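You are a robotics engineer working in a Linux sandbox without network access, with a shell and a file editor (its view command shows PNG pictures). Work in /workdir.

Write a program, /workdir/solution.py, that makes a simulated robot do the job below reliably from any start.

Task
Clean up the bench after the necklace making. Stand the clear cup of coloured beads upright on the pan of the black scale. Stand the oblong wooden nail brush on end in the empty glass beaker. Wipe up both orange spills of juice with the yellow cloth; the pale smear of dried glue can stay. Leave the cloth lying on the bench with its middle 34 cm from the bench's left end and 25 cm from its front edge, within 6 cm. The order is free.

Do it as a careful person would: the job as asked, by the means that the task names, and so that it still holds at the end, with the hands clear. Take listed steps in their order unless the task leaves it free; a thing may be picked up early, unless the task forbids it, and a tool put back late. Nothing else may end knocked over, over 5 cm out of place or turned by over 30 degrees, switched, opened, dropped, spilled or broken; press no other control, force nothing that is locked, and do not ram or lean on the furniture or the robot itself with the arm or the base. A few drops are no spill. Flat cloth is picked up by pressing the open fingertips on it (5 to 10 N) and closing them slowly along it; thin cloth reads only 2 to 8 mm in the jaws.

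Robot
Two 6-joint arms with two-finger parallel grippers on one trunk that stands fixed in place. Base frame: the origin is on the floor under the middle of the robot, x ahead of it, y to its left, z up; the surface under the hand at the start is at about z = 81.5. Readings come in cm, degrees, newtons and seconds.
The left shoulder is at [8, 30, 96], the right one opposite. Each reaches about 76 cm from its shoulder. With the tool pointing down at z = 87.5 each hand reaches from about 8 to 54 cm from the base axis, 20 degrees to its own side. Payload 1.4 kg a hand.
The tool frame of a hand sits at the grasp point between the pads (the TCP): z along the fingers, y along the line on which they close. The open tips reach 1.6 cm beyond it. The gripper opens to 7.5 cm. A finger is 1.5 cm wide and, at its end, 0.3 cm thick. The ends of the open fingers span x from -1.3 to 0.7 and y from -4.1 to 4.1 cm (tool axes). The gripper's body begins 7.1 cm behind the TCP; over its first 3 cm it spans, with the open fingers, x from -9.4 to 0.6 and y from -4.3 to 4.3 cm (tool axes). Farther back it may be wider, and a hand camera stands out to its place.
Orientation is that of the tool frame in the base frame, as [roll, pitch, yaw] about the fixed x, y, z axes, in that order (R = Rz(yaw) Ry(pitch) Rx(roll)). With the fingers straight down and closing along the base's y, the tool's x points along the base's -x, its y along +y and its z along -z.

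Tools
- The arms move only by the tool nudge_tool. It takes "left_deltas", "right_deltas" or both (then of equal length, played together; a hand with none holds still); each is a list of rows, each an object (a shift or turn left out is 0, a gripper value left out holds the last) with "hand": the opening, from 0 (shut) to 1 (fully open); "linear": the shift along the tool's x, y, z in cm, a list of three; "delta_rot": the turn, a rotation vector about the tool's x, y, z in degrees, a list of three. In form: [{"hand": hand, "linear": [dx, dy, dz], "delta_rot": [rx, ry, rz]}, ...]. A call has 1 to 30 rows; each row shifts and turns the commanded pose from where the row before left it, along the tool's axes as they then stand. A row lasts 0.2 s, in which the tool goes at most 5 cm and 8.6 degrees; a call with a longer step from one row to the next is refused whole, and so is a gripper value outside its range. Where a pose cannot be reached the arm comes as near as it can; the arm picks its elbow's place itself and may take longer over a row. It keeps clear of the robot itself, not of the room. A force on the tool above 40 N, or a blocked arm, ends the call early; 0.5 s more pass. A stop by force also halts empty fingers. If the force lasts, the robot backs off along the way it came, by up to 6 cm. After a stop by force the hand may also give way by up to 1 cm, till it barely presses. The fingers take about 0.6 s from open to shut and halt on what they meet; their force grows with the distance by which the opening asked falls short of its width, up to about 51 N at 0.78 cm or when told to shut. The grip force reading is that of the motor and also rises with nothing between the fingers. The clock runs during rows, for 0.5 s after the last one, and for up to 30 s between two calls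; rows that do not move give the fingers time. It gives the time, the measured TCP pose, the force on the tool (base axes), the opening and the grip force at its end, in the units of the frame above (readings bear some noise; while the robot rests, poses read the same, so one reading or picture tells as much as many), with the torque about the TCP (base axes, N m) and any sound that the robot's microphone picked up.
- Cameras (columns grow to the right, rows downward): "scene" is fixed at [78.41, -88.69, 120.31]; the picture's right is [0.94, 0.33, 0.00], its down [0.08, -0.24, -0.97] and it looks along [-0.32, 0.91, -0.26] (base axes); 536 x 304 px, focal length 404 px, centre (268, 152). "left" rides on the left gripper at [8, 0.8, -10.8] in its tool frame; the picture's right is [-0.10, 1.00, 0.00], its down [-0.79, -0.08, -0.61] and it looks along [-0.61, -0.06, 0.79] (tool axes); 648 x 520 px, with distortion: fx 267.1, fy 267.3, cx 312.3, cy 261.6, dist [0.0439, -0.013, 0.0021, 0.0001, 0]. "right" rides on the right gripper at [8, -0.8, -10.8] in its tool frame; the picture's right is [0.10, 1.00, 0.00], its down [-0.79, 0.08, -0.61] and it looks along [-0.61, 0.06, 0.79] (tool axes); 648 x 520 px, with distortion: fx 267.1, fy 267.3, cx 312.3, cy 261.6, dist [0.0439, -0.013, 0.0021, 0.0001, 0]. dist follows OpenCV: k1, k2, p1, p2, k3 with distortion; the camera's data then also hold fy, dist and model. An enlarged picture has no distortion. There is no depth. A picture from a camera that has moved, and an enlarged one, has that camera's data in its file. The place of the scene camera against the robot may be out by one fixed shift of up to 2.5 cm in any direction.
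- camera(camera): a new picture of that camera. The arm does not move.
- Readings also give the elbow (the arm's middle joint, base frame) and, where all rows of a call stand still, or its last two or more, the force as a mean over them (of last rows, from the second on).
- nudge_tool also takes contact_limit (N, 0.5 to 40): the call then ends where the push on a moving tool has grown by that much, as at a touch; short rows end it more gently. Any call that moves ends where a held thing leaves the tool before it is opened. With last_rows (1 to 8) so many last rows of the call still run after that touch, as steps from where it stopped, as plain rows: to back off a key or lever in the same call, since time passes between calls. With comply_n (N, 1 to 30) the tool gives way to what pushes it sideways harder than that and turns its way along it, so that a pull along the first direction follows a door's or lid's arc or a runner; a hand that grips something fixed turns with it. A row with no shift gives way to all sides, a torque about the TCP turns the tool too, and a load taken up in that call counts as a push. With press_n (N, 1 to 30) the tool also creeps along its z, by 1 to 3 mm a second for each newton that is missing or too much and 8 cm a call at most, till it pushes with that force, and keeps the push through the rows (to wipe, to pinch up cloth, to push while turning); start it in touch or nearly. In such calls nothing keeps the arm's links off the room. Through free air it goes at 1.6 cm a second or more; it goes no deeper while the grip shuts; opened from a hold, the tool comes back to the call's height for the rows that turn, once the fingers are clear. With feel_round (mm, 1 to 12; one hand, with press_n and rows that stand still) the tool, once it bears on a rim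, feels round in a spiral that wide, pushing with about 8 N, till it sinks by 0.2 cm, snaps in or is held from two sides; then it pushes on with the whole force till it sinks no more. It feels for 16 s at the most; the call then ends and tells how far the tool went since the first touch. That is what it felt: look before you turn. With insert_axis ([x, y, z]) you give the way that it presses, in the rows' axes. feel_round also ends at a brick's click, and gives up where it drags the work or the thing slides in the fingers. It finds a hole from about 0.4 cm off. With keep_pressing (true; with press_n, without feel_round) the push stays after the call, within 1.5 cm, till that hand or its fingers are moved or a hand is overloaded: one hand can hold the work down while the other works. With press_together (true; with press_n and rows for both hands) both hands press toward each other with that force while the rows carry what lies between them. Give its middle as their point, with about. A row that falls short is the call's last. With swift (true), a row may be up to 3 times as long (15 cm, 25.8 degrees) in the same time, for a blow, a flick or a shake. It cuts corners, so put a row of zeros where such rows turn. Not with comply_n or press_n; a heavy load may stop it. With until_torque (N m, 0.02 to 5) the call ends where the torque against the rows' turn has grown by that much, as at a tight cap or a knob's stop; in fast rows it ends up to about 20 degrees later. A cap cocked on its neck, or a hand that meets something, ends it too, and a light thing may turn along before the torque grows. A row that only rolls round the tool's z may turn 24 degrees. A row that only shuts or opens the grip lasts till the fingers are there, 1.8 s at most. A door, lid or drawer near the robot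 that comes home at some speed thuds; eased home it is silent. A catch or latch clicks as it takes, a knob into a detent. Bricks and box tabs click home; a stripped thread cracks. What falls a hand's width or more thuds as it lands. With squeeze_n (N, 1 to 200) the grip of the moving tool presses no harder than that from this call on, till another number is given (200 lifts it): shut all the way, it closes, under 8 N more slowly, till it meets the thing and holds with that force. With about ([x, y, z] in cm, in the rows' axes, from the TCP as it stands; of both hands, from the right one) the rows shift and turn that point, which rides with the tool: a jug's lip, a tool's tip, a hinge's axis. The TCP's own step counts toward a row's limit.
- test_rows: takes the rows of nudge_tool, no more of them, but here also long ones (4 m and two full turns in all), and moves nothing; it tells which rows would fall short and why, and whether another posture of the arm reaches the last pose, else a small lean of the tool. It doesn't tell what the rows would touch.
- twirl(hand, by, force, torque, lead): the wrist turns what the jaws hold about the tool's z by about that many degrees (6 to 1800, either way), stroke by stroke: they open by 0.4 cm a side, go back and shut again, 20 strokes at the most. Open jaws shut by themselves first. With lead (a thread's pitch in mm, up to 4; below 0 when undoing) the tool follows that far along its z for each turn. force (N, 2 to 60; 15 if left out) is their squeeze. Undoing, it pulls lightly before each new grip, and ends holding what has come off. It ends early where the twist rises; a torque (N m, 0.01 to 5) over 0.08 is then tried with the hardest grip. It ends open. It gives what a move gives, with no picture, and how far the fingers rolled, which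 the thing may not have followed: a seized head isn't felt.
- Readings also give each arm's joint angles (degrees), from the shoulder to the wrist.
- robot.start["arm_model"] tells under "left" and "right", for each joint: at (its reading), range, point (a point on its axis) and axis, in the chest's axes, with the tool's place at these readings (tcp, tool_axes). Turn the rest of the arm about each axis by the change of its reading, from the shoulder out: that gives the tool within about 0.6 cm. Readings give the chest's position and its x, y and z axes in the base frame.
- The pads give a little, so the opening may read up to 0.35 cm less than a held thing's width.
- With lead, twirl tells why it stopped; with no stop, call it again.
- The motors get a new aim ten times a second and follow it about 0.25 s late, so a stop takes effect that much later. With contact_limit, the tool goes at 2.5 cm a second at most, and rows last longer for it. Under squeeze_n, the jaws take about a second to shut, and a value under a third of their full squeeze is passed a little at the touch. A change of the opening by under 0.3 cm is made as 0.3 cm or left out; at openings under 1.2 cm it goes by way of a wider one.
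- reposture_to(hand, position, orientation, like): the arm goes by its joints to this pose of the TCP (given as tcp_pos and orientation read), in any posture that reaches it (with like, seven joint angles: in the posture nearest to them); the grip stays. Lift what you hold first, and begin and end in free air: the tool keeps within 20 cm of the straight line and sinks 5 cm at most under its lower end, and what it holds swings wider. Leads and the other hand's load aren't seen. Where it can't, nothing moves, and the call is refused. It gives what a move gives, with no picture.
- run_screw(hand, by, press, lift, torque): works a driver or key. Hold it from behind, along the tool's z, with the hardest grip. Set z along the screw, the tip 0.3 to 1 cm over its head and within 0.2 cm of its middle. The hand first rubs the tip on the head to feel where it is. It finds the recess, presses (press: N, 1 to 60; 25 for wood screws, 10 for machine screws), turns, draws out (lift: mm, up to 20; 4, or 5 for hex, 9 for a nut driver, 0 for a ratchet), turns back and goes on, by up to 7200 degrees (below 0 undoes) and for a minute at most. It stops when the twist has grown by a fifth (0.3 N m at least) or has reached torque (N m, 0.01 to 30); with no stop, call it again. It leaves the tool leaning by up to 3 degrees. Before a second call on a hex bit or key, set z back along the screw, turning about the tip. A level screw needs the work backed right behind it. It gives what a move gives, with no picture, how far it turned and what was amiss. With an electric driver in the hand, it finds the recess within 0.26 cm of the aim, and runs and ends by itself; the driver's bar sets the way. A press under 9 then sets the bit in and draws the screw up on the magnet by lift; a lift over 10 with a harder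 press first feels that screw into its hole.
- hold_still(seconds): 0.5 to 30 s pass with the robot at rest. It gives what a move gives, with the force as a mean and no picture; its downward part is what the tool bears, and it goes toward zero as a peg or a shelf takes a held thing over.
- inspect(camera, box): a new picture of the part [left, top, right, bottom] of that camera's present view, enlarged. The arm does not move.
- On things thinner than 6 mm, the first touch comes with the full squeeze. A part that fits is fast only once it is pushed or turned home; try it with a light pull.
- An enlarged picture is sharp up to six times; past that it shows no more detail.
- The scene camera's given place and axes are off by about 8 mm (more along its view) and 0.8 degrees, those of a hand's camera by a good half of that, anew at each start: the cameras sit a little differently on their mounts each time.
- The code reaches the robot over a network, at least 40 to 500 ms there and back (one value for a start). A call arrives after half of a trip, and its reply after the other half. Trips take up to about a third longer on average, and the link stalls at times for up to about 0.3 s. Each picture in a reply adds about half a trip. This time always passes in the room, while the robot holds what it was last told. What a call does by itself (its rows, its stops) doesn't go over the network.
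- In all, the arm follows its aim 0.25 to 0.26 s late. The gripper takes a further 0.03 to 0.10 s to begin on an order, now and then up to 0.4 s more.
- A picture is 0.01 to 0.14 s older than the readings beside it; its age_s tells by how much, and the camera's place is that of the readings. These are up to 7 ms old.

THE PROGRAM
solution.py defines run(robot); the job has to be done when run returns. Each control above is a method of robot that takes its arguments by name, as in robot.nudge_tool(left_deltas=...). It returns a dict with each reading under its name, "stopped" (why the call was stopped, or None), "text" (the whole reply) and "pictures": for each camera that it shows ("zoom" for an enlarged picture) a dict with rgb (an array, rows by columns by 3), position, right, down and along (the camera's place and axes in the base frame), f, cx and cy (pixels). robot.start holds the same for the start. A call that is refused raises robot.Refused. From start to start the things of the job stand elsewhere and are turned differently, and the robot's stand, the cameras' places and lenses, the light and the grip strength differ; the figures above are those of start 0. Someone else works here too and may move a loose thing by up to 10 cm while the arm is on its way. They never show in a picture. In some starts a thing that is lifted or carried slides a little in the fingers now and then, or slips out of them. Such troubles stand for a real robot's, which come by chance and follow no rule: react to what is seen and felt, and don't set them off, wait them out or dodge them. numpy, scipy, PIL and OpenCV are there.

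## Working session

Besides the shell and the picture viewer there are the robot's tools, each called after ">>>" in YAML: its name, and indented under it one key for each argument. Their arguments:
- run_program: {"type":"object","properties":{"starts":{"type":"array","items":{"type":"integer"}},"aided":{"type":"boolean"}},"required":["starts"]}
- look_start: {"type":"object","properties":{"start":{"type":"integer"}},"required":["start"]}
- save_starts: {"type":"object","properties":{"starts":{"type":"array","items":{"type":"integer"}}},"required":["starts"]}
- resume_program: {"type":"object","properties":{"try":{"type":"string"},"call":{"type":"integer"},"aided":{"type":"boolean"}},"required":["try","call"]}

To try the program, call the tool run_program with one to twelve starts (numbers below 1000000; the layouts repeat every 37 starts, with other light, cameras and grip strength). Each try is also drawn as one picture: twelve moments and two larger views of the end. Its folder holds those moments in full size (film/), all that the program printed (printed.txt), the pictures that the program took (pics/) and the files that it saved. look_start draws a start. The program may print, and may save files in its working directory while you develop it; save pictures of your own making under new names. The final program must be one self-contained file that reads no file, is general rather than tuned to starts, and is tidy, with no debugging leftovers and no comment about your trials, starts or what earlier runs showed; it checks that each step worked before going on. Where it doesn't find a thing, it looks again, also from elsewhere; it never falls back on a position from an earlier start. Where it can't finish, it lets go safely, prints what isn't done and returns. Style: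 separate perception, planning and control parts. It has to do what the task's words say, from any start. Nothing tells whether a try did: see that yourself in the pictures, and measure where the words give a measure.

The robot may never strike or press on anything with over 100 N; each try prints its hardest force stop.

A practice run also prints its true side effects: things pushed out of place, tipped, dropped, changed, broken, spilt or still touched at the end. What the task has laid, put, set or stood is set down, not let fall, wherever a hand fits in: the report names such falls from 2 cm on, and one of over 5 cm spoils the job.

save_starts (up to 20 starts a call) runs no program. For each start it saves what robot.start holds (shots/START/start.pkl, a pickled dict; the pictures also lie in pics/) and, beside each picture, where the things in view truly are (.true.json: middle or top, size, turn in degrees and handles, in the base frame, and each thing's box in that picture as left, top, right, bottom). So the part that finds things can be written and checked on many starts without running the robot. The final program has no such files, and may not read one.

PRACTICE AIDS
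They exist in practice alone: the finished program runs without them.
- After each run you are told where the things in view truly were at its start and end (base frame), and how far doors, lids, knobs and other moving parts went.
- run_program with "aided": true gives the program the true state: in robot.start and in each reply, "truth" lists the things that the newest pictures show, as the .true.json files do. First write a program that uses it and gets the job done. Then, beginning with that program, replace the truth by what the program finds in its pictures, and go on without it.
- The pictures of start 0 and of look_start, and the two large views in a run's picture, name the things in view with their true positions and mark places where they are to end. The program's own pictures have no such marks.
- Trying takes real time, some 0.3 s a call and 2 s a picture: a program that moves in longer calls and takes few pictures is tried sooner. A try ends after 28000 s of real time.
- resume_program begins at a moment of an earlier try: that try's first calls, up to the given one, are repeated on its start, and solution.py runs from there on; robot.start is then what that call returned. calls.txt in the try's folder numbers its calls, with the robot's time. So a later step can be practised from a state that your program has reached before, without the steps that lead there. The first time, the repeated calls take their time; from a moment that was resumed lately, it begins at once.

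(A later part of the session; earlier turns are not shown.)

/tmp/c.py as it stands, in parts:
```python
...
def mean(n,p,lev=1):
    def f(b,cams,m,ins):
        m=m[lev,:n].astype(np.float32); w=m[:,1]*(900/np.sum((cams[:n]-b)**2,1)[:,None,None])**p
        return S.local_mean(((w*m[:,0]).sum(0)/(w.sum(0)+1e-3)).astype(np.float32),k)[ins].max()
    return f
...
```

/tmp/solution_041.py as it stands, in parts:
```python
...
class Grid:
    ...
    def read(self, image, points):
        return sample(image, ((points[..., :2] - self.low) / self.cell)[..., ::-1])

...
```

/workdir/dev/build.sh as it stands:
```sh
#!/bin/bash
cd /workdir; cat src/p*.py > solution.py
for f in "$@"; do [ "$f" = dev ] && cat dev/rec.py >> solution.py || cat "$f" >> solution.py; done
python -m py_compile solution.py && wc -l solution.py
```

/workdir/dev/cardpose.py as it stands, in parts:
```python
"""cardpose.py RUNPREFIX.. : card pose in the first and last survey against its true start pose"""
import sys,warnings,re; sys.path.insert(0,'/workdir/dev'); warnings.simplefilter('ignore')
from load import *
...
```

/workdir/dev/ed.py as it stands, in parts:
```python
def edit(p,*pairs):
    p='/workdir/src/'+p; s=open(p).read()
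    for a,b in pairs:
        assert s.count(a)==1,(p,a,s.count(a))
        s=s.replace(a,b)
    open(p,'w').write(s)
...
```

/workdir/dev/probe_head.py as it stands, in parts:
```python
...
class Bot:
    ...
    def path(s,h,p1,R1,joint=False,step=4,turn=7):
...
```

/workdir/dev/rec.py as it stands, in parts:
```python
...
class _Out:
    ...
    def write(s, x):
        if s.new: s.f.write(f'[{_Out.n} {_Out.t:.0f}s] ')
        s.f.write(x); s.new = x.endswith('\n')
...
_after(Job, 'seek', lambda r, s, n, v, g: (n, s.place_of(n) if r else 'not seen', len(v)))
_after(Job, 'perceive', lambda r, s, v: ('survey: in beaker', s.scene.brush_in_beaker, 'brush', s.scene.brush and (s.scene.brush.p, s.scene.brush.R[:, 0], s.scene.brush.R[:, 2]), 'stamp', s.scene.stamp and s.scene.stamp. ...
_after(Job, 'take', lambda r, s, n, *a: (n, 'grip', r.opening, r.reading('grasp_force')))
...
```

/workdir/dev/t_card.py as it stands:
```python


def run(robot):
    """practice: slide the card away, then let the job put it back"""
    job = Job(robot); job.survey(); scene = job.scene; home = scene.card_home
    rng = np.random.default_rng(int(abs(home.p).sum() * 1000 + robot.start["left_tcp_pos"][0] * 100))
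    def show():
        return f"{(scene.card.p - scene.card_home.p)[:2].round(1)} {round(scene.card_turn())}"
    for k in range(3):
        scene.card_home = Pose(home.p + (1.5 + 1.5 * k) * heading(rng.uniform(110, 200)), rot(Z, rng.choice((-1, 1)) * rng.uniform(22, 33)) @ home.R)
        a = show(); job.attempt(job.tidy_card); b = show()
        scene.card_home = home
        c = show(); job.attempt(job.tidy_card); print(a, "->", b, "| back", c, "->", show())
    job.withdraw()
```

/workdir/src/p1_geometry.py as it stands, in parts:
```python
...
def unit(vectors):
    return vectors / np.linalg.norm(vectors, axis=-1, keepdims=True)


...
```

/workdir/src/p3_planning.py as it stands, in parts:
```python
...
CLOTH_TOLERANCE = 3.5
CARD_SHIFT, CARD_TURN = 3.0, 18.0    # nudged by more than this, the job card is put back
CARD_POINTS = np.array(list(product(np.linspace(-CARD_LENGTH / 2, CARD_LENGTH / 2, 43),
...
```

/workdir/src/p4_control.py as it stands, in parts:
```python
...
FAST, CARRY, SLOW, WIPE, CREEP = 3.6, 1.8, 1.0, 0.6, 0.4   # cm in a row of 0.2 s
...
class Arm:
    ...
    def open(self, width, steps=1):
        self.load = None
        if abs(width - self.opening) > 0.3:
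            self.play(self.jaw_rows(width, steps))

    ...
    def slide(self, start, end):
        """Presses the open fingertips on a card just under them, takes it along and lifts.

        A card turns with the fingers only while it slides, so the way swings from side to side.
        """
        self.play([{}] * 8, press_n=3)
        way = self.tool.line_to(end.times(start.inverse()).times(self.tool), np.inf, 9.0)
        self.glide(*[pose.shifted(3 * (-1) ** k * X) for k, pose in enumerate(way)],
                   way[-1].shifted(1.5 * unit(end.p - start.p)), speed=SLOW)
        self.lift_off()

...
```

```bash
cd /workdir && cat > solution.py <<'E'
import numpy as np
def run(robot):
    def go(tag, step, turn, shares, **k):
        r = robot.nudge_tool(left_deltas=[{"linear": [-step * s, 0.07 * step * s, 0], "delta_rot": [0, 0, turn * s]} for s in shares], **k)
        print(tag, r["left_tcp_pos"], r["left_orientation"], r["left_wrist_force"], r["left_torque"], (r["stopped"] or "")[:70])
    go("fast out", 1.0, 2.2, [1/3, 2/3, 1, 1, 1])
    go("fast back", -1.0, 1.5, [1/3, 2/3, 1, 1, 1])
    go("fast out", 1.0, 2.2, [1/3, 2/3, 1, 1, 1])
    go("fast back", -1.0, 1.5, [1/3, 2/3, 1, 1, 1])
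E
```

```text
(no output)
```

>>> resume_program:
  try: "045_start15"
  call: 225

```text
start 15: the program ran to its end; ended at 437 s after 4 calls; force stops 0; side effects: job card is still touched; picture: runs/052_start15/film.png
truly, at the start (base frame, cm): bead cup middle [42.8, -35.1, 85.8], turned -179.0 degrees; kitchen scale pan top [61.8, -33.0, 83.3], turned -90.0 degrees; nail brush middle [43.1, 23.2, 83.2], turned 144.0 degrees; lab beaker middle [23.6, -18.3, 86.2], turned 64.0 degrees; cleaning cloth middle [56.2, -4.2, 81.6], its own corners [[43.9, 8.4, 81.6], [43.5, -15.5, 81.7], [67.7, -16.2, 81.6], [68.1, 7.7, 81.6]], 100% lying open; long workbench top [56.0, -55.0, 81.5], turned -90.0 degrees; index card middle [32.0, 17.0, 81.6], turned -90.0 degrees; rubber stamp middle [53.0, 20.0, 85.4], turned -90.0 degrees; plywood offcut middle [52.0, -44.0, 81.8], turned -40.0 degrees; kitchen scale tare button middle [51.4, -38.5, 83.4], slid to -0.0 (shut 0.0, open 0.2); ink pad middle [70.0, 16.0, 82.3], turned -90.0 degrees; left spring contact middle [61.1, -53.2, 84.1], slid to -0.0 (shut 0.0, open 0.4); battery tray middle [56.0, -84.0, 82.4], turned -90.0 degrees; rechargeable battery middle [56.0, -84.2, 82.6], turned 0.0 degrees; battery charger middle [66.0, -55.0, 82.9], turned -90.0 degrees; kitchen scale middle [60.0, -33.0, 82.4], turned -90.0 degrees
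truly, at the end (base frame, cm): bead cup middle [60.8, -32.7, 87.6], turned 174.0 degrees; kitchen scale pan top [61.8, -33.0, 83.3], turned -90.0 degrees; nail brush middle [23.6, -17.7, 86.6], turned -80.0 degrees; lab beaker middle [23.6, -18.2, 86.2], turned 64.0 degrees; cleaning cloth middle [44.1, -2.1, 82.4], its own corners [[39.1, -2.8, 82.3], [39.1, -6.8, 81.9], [47.2, -11.7, 81.6], [44.1, 10.1, 81.6]], 34% lying open; long workbench top [56.0, -55.0, 81.5], turned -90.0 degrees; index card middle [34.0, 17.3, 81.6], turned -105.0 degrees; rubber stamp middle [53.0, 20.0, 85.4], turned -90.0 degrees; tools drawer middle [36.2, -2.0, 55.4], slid to 0.0 (shut 0.0, open 35.0); ink pad middle [70.0, 16.0, 82.3], turned -90.0 degrees; plywood offcut middle [52.0, -44.0, 81.8], turned -40.0 degrees; kitchen scale tare button middle [51.4, -38.5, 83.4], slid to -0.0 (shut 0.0, open 0.2); tester spring contact middle [52.1, -69.3, 84.1], slid to -0.0 (shut 0.0, open 0.4); left spring contact middle [61.1, -53.2, 84.1], slid to -0.0 (shut 0.0, open 0.4); battery tester middle [57.0, -70.0, 82.9], turned -98.0 degrees
truly, parts that move: kitchen scale tare button slides from 0 (shut) to 2 (open) mm: -0 at the start, -0 to -0 on the way, -0 at the end; left spring contact slides from 0 (shut) to 4 (open) mm: -0 at the start, -0 to -0 on the way, -0 at the end; tools drawer slides from 0 (shut) to 350 (open) mm: 0 at the start, 0 to 0 on the way, 0 at the end; tester spring contact slides from 0 (shut) to 4 (open) mm: -0 at the start, -0 to -0 on the way, -0 at the end
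fast out [34.78, 17.05, 83.23] [-179.9, -1.7, 177.8] [-6.7, 1.2, 4.0] [0.0, 0.07, 0.04] 
fast back [33.63, 16.81, 83.28] [-179.3, 3.5, 172.1] [7.5, -1.9, 5.2] [0.05, 0.06, 0.07] 
fast out [34.77, 16.97, 83.22] [-180.0, -1.9, 163.1] [-6.8, 2.3, 2.9] [0.02, 0.01, 0.08] 
fast back [33.71, 17.03, 83.3] [-179.7, 4.2, 157.7] [5.8, -1.0, 4.9] [-0.12, 0.11, 0.07]
```

```bash
cd /workdir && dev/build.sh
```

```text
2200 solution.py
```

```bash
cd /workdir && python - <<'E'
import sys; sys.path.insert(0,'/workdir/dev')
from ed import *
edit('p4_control.py',("unit(end.p - start.p)), speed=SLOW)","unit(end.p - start.p)), speed=WIPE)"))
edit('p3_planning.py',("CARD_SHIFT, CARD_TURN = 3.0, 18.0 ","CARD_SHIFT, CARD_TURN = 3.5, 21.0 "))
s=open('/workdir/dev/rec.py').read().replace("s.scene.card.mean(0)","s.scene.card.p"); open('/workdir/dev/rec.py','w').write(s)
E
diff -u /tmp/solution_041.py <(cat src/p*.py) | grep -v "^ " ; awk 'length>105' src/*.py; dev/build.sh dev/t_card.py; sed -n '/^def unit/,/^$/p' src/p1_geometry.py
```

```text
--- /tmp/solution_041.py	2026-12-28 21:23:20.836542684 +0000
+++ /dev/fd/63	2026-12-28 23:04:25.404270331 +0000
@@ -26,6 +26,7 @@
+CARD_LENGTH, CARD_WIDTH = 12.7, 7.6
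@@ -902,7 +903,13 @@
-    return find_sheet(views, grid, is_card, BENCH_Z)
+    """The pose of the job card, with x along it. None unless it shows from edge to edge."""
+    points = find_sheet(views, grid, is_card, BENCH_Z)
+    if points is None:
+        return None
+    middle, sides, turn = cv2.minAreaRect(points[:, :2].astype(np.float32))
+    whole = np.abs(np.sort(sides) - [CARD_WIDTH, CARD_LENGTH]).max() < 1.5
+    return on_bench([*middle, turn + 90 * (sides[0] < sides[1])]) if whole else None
@@ -962,6 +969,9 @@
+CARD_SHIFT, CARD_TURN = 3.5, 21.0    # nudged by more than this, the job card is put back
+CARD_POINTS = np.array(list(product(np.linspace(-CARD_LENGTH / 2, CARD_LENGTH / 2, 43),
+                                    np.linspace(-CARD_WIDTH / 2, CARD_WIDTH / 2, 26), [0.0])))
@@ -976,7 +986,8 @@
-    card: np.ndarray = None          # points that it covered at first
+    card: Pose = None
+    card_home: Pose = None           # where it lay at first
@@ -1019,7 +1030,7 @@
-        things = [(self.beaker, BEAKER_RADIUS + 3.5), (self.card, 5.0)]
+        things = [(self.beaker, BEAKER_RADIUS + 3.5), (self.card and self.card.apply(CARD_POINTS), 5.0)]
@@ -1045,6 +1056,14 @@
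+    def card_turn(self):
+        """The turn that would square the card with the way it lay at first."""
+        return (self.card.turn_to(self.card_home)[2] + 90) % 180 - 90
+
+    def card_is_in_place(self):
+        return self.card is None or (level_distance(self.card.p, self.card_home.p) < CARD_SHIFT
+                                     and abs(self.card_turn()) < CARD_TURN)
+
@@ -1496,6 +1515,24 @@
+def plan_card_slide(models, scene):
+    """The arm and two tool poses that take the card home, with the fingertips spread along it.
+
+    The card slips under them as they turn, so they turn further than it has to.
+    """
+    yaw, tilt = choices((-90, 90), np.arange(-10, 31, 5.0))
+    axes = scene.card.R @ tool_axes(yaw, tilt)
+    starts = on_tips(scene.card.p, axes)
+    ends = on_tips(scene.card_home.p, rot(Z, 1.5 * scene.card_turn()) @ axes)
+    ease = np.array([[approach_comfort(model, poses, FULL_OPENING, scene.obstacles("bench"), 1.5)
+                      for poses in (starts, ends)] for model in models]).min(axis=1)
+    if ease.max() < 0.1:
+        raise Trouble("no arm can slide the card")
+    costs = np.where(ease < 0.1, np.inf, np.abs(tilt) / 10 - ease)
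+    arm, best = np.unravel_index(costs.argmin(), costs.shape)
+    return models[arm].side, starts[best], ends[best]
+
+
@@ -1679,6 +1716,21 @@
+        self.lift_off()
+
+    def slide(self, start, end):
+        """Presses the open fingertips on a card just under them, takes it along and lifts.
+
+        A card turns with the fingers only while it slides, so the way swings from side to side.
+        """
+        self.play([{}] * 8, press_n=3)
+        way = self.tool.line_to(end.times(start.inverse()).times(self.tool), np.inf, 9.0)
+        self.glide(*[pose.shifted(3 * (-1) ** k * X) for k, pose in enumerate(way)],
+                   way[-1].shifted(1.5 * unit(end.p - start.p)), speed=WIPE)
+        self.lift_off()
+
+    def lift_off(self):
+        """Takes back a press, until the fingertips begin to rise."""
@@ -1722,7 +1774,8 @@
-                 ("the cloth is not in its place", scene.cloth_is_in_place(), self.lay_cloth)]
+                 ("the cloth is not in its place", scene.cloth_is_in_place(), self.lay_cloth),
+                 ("the job card is not back in its place", scene.card_is_in_place(), self.tidy_card)]
@@ -1794,7 +1847,7 @@
-        for name in ("scale", "cup", "cloth"):
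+        for name in ("scale", "cup", "cloth", "card"):
@@ -1803,8 +1856,7 @@
-        if scene.card is None:
-            scene.card = find_card(views, grid)
+        scene.card_home = scene.card_home or scene.card
@@ -1842,7 +1894,8 @@
-                   "cloth": find_cloth, "beaker": partial(find_beaker, cup=self.scene.cup)}
+                   "cloth": find_cloth, "beaker": partial(find_beaker, cup=self.scene.cup),
+                   "card": find_card}
@@ -2118,6 +2171,27 @@
+    # ---- the job card
+
+    def look_at_card(self):
+        self.spot("card", self.look_down_on(self.scene.card.p + circle(9, count=12)))
+
+    def tidy_card(self):
+        """Slides the card back if the cloth has dragged it along."""
+        scene = self.scene
+        self.look_at_card()
+        if scene.card_is_in_place():
+            return
+        side, start, end = plan_card_slide(self.models, scene)
+        arm = self.use(side)
+        arm.open(FULL_OPENING)
+        arm.travel(standoff(start, APPROACH), scene.obstacles())
+        arm.settle(standoff(start, APPROACH / 2), within=0.6)
+        arm.settle(start.shifted(0.8 * Z), within=0.4)
+        arm.slide(start, end)
+        arm.glide(standoff(end, APPROACH))
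+        self.look_at_card()
+
2214 solution.py
def unit(vectors):
    return vectors / np.linalg.norm(vectors, axis=-1, keepdims=True)
```

>>> run_program:
  starts: [15,23,5]

```text
start 15: the program ran to its end; ended at 220 s after 108 calls; force stops 0; side effects: none; picture: runs/053_start15/film.png
truly, at the start (base frame, cm): bead cup middle [42.8, -35.1, 85.8], turned -179.0 degrees; kitchen scale pan top [61.8, -33.0, 83.3], turned -90.0 degrees; nail brush middle [43.1, 23.2, 83.2], turned 144.0 degrees; lab beaker middle [23.6, -18.3, 86.2], turned 64.0 degrees; cleaning cloth middle [56.2, -4.2, 81.6], its own corners [[43.9, 8.4, 81.6], [43.5, -15.5, 81.7], [67.7, -16.2, 81.6], [68.1, 7.7, 81.6]], 100% lying open; long workbench top [56.0, -55.0, 81.5], turned -90.0 degrees; index card middle [32.0, 17.0, 81.6], turned -90.0 degrees; rubber stamp middle [53.0, 20.0, 85.4], turned -90.0 degrees; plywood offcut middle [52.0, -44.0, 81.8], turned -40.0 degrees; kitchen scale tare button middle [51.4, -38.5, 83.4], slid to -0.0 (shut 0.0, open 0.2); ink pad middle [70.0, 16.0, 82.3], turned -90.0 degrees; left spring contact middle [61.1, -53.2, 84.1], slid to -0.0 (shut 0.0, open 0.4); battery tray middle [56.0, -84.0, 82.4], turned -90.0 degrees; rechargeable battery middle [56.0, -84.2, 82.6], turned 0.0 degrees; battery charger middle [66.0, -55.0, 82.9], turned -90.0 degrees; kitchen scale middle [60.0, -33.0, 82.4], turned -90.0 degrees
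truly, at the end (base frame, cm): bead cup middle [42.8, -35.1, 85.8], turned -179.0 degrees; kitchen scale pan top [61.8, -33.0, 83.3], turned -90.0 degrees; nail brush middle [43.1, 23.2, 83.2], turned 144.0 degrees; lab beaker middle [23.6, -18.3, 86.2], turned 64.0 degrees; cleaning cloth middle [56.2, -4.2, 81.6], its own corners [[43.9, 8.4, 81.6], [43.5, -15.5, 81.7], [67.7, -16.2, 81.6], [68.1, 7.7, 81.6]], 100% lying open; long workbench top [56.0, -55.0, 81.5], turned -90.0 degrees; plywood offcut middle [52.0, -44.0, 81.8], turned -40.0 degrees; kitchen scale tare button middle [51.4, -38.5, 83.4], slid to -0.0 (shut 0.0, open 0.2); index card middle [33.5, 17.3, 81.6], turned -80.0 degrees; left spring contact middle [61.1, -53.2, 84.1], slid to -0.0 (shut 0.0, open 0.4)
truly, parts that move: kitchen scale tare button slides from 0 (shut) to 2 (open) mm: -0 at the start, -0 to -0 on the way, -0 at the end; left spring contact slides from 0 (shut) to 4 (open) mm: -0 at the start, -0 to -0 on the way, -0 at the end; right spring contact slides from 0 (shut) to 4 (open) mm: -0 at the start, -0 to -0 on the way, -0 at the end; charger switch turns from -12 (shut) to 12 (open) degrees: -12 at the start, -12 to -12 on the way, -12 at the end; tester spring contact slides from 0 (shut) to 4 (open) mm: -0 at the start, -0 to -0 on the way, -0 at the end; test key slides from 0 (shut) to 2 (open) mm: -0 at the start, -0 to -0 on the way, -0 at the end; tools drawer slides from 0 (shut) to 350 (open) mm: 0 at the start, 0 to 0 on the way, 0 at the end
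[ 1.5 -0.4] -23 -> [-0.7 -0.1] -3 | back [-2.1  0.3] 20 -> [-2.2  0.2] 20
[ 0.  -1.8] 52 -> [-0.9 -0.8] 7 | back [-3.1  1.2] -25 -> [ 0.3 -0. ] -10
[4.7 1. ] 19 -> [-1.  -0.6] 3 | back [-5.4 -1.6] -27 -> [1.5 0.1] -10

start 23: the program ran to its end; ended at 246 s after 123 calls; force stops 0; side effects: none; picture: runs/053_start23/film.png
truly, at the start (base frame, cm): bead cup middle [41.1, 1.8, 85.8], turned -106.0 degrees; kitchen scale pan top [66.8, 2.0, 83.3], turned -90.0 degrees; nail brush middle [45.2, 51.7, 83.2], turned 53.0 degrees; lab beaker middle [30.7, 15.0, 86.2], turned 98.0 degrees; cleaning cloth middle [61.2, 30.8, 81.6], its own corners [[48.9, 43.4, 81.6], [48.5, 19.5, 81.7], [72.7, 18.8, 81.6], [73.1, 42.7, 81.6]], 100% lying open; index card middle [37.0, 52.0, 81.6], turned -90.0 degrees; battery tester middle [62.0, -35.0, 82.9], turned -98.0 degrees; plywood offcut middle [57.0, -9.0, 81.8], turned -40.0 degrees; battery tray middle [61.0, -49.0, 82.4], turned -90.0 degrees; rubber stamp middle [58.0, 55.0, 85.4], turned -90.0 degrees; kitchen scale tare button middle [56.4, -3.5, 83.4], slid to -0.0 (shut 0.0, open 0.2); rechargeable battery middle [61.0, -53.2, 82.6], turned 0.0 degrees; tools drawer middle [41.2, 33.0, 55.4], slid to 0.0 (shut 0.0, open 35.0); battery charger middle [71.0, -20.0, 82.9], turned -90.0 degrees; kitchen scale middle [65.0, 2.0, 82.4], turned -90.0 degrees; failed print middle [66.0, -58.0, 82.3], turned -90.0 degrees
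truly, at the end (base frame, cm): bead cup middle [41.1, 1.8, 85.8], turned -106.0 degrees; kitchen scale pan top [66.8, 2.0, 83.3], turned -90.0 degrees; nail brush middle [46.3, 51.9, 83.2], turned 60.0 degrees; lab beaker middle [30.7, 15.0, 86.2], turned 98.0 degrees; cleaning cloth middle [61.2, 30.8, 81.6], its own corners [[48.9, 43.4, 81.6], [48.5, 19.5, 81.7], [72.7, 18.8, 81.6], [73.1, 42.7, 81.6]], 100% lying open; long workbench top [61.0, -20.0, 81.5], turned -90.0 degrees; index card middle [38.8, 51.7, 81.6], turned -95.0 degrees; rubber stamp middle [58.0, 55.0, 85.4], turned -90.0 degrees; cross screwdriver middle [55.0, -68.0, 83.0], turned -84.0 degrees; rechargeable battery middle [61.0, -49.2, 82.6], turned 0.0 degrees; rechargeable battery middle [61.0, -53.2, 82.6], turned 0.0 degrees; battery tray middle [61.0, -49.0, 82.4], turned -90.0 degrees
truly, parts that move: kitchen scale tare button slides from 0 (shut) to 2 (open) mm: -0 at the start, -0 to -0 on the way, -0 at the end; tools drawer slides from 0 (shut) to 350 (open) mm: 0 at the start, 0 to 0 on the way, 0 at the end; tester spring contact slides from 0 (shut) to 4 (open) mm: -0 at the start, -0 to -0 on the way, -0 at the end; test key slides from 0 (shut) to 2 (open) mm: -0 at the start, -0 to -0 on the way, -0 at the end; right spring contact slides from 0 (shut) to 4 (open) mm: -0 at the start, -0 to -0 on the way, -0 at the end; left spring contact slides from 0 (shut) to 4 (open) mm: -0 at the start, -0 to -0 on the way, -0 at the end; charger switch turns from -12 (shut) to 12 (open) degrees: -12 at the start, -12 to -12 on the way, -12 at the end
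[ 1.3 -0.8] -31 -> [-1.9  1.6] -1 | back [-3.2  2.3] 30 -> [ 1.7 -0.6] 7
[ 4.5 -1.6] -16 -> [-0.1  0.9] 0 | back [-2.9  1.9] 23 -> [ 1.8 -0.9] 5
[ 6.2 -0.3] -21 -> [-1.   0.9] -2 | back [-5.5  0.3] 24 -> [ 1.6 -0.3] 5

start 5: the program ran to its end; ended at 257 s after 120 calls; force stops 0; side effects: none; picture: runs/053_start5/film.png
truly, at the start (base frame, cm): bead cup middle [42.9, -19.4, 85.8], turned -107.0 degrees; kitchen scale pan top [61.8, -23.0, 83.3], turned -90.0 degrees; nail brush middle [42.0, 33.5, 83.2], turned 98.0 degrees; lab beaker middle [32.7, -14.8, 86.2], turned 4.0 degrees; cleaning cloth middle [56.2, 5.8, 81.6], its own corners [[43.9, 18.4, 81.6], [43.5, -5.5, 81.7], [67.7, -6.2, 81.6], [68.1, 17.7, 81.6]], 100% lying open; long workbench top [56.0, -45.0, 81.5], turned -90.0 degrees; index card middle [32.0, 27.0, 81.6], turned -90.0 degrees; kitchen scale tare button middle [51.4, -28.5, 83.4], slid to -0.0 (shut 0.0, open 0.2); rubber stamp middle [53.0, 30.0, 85.4], turned -90.0 degrees; plywood offcut middle [52.0, -34.0, 81.8], turned -40.0 degrees; kitchen scale middle [60.0, -23.0, 82.4], turned -90.0 degrees; ink pad middle [70.0, 26.0, 82.3], turned -90.0 degrees; battery charger middle [66.0, -45.0, 82.9], turned -90.0 degrees; battery tester middle [57.0, -60.0, 82.9], turned -98.0 degrees; plywood offcut middle [73.0, -12.0, 81.8], turned -110.0 degrees; tools drawer middle [36.2, 8.0, 55.4], slid to 0.0 (shut 0.0, open 35.0)
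truly, at the end (base frame, cm): bead cup middle [42.9, -19.4, 85.8], turned -107.0 degrees; kitchen scale pan top [61.8, -23.0, 83.3], turned -90.0 degrees; nail brush middle [42.0, 33.5, 83.2], turned 98.0 degrees; lab beaker middle [32.7, -14.8, 86.2], turned 4.0 degrees; cleaning cloth middle [56.2, 5.8, 81.6], its own corners [[43.9, 18.4, 81.6], [43.5, -5.5, 81.7], [67.7, -6.2, 81.6], [68.1, 17.7, 81.6]], 100% lying open; index card middle [32.4, 26.5, 81.6], turned -89.0 degrees; plywood offcut middle [52.0, -34.0, 81.8], turned -40.0 degrees; rubber stamp middle [53.0, 30.0, 85.4], turned -90.0 degrees; battery tester middle [57.0, -60.0, 82.9], turned -98.0 degrees; test key middle [59.2, -60.3, 84.4], slid to -0.0 (shut 0.0, open 0.2); kitchen scale tare button middle [51.4, -28.5, 83.4], slid to -0.0 (shut 0.0, open 0.2); rechargeable battery middle [56.0, -70.2, 82.6], turned 0.0 degrees
truly, parts that move: kitchen scale tare button slides from 0 (shut) to 2 (open) mm: -0 at the start, -0 to -0 on the way, -0 at the end; tools drawer slides from 0 (shut) to 350 (open) mm: 0 at the start, 0 to 0 on the way, 0 at the end; test key slides from 0 (shut) to 2 (open) mm: -0 at the start, -0 to -0 on the way, -0 at the end; tester spring contact slides from 0 (shut) to 4 (open) mm: -0 at the start, -0 to -0 on the way, -0 at the end; right spring contact slides from 0 (shut) to 4 (open) mm: -0 at the start, -0 to -0 on the way, -0 at the end; left spring contact slides from 0 (shut) to 4 (open) mm: -0 at the start, -0 to -0 on the way, -0 at the end; charger switch turns from -12 (shut) to 12 (open) degrees: -12 at the start, -12 to -12 on the way, -12 at the end
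[ 1.  -1.1] -33 -> [-1.4  1.2] -2 | back [-2.4  2.3] 31 -> [ 0.2 -0.6] 2
[ 3.1 -1.4] -22 -> [-0.9 -0.1] 1 | back [-3.8  0.8] 25 -> [ 1.1 -0.6] 2
[ 4.1 -3.9] -27 -> [0.2 0.5] 1 | back [-2.8  3.8] 31 -> [ 0.4 -0.6] -1
```

```bash
cd /workdir && dev/build.sh && cp solution.py /tmp/solution_054.py
```

```text
2200 solution.py
```

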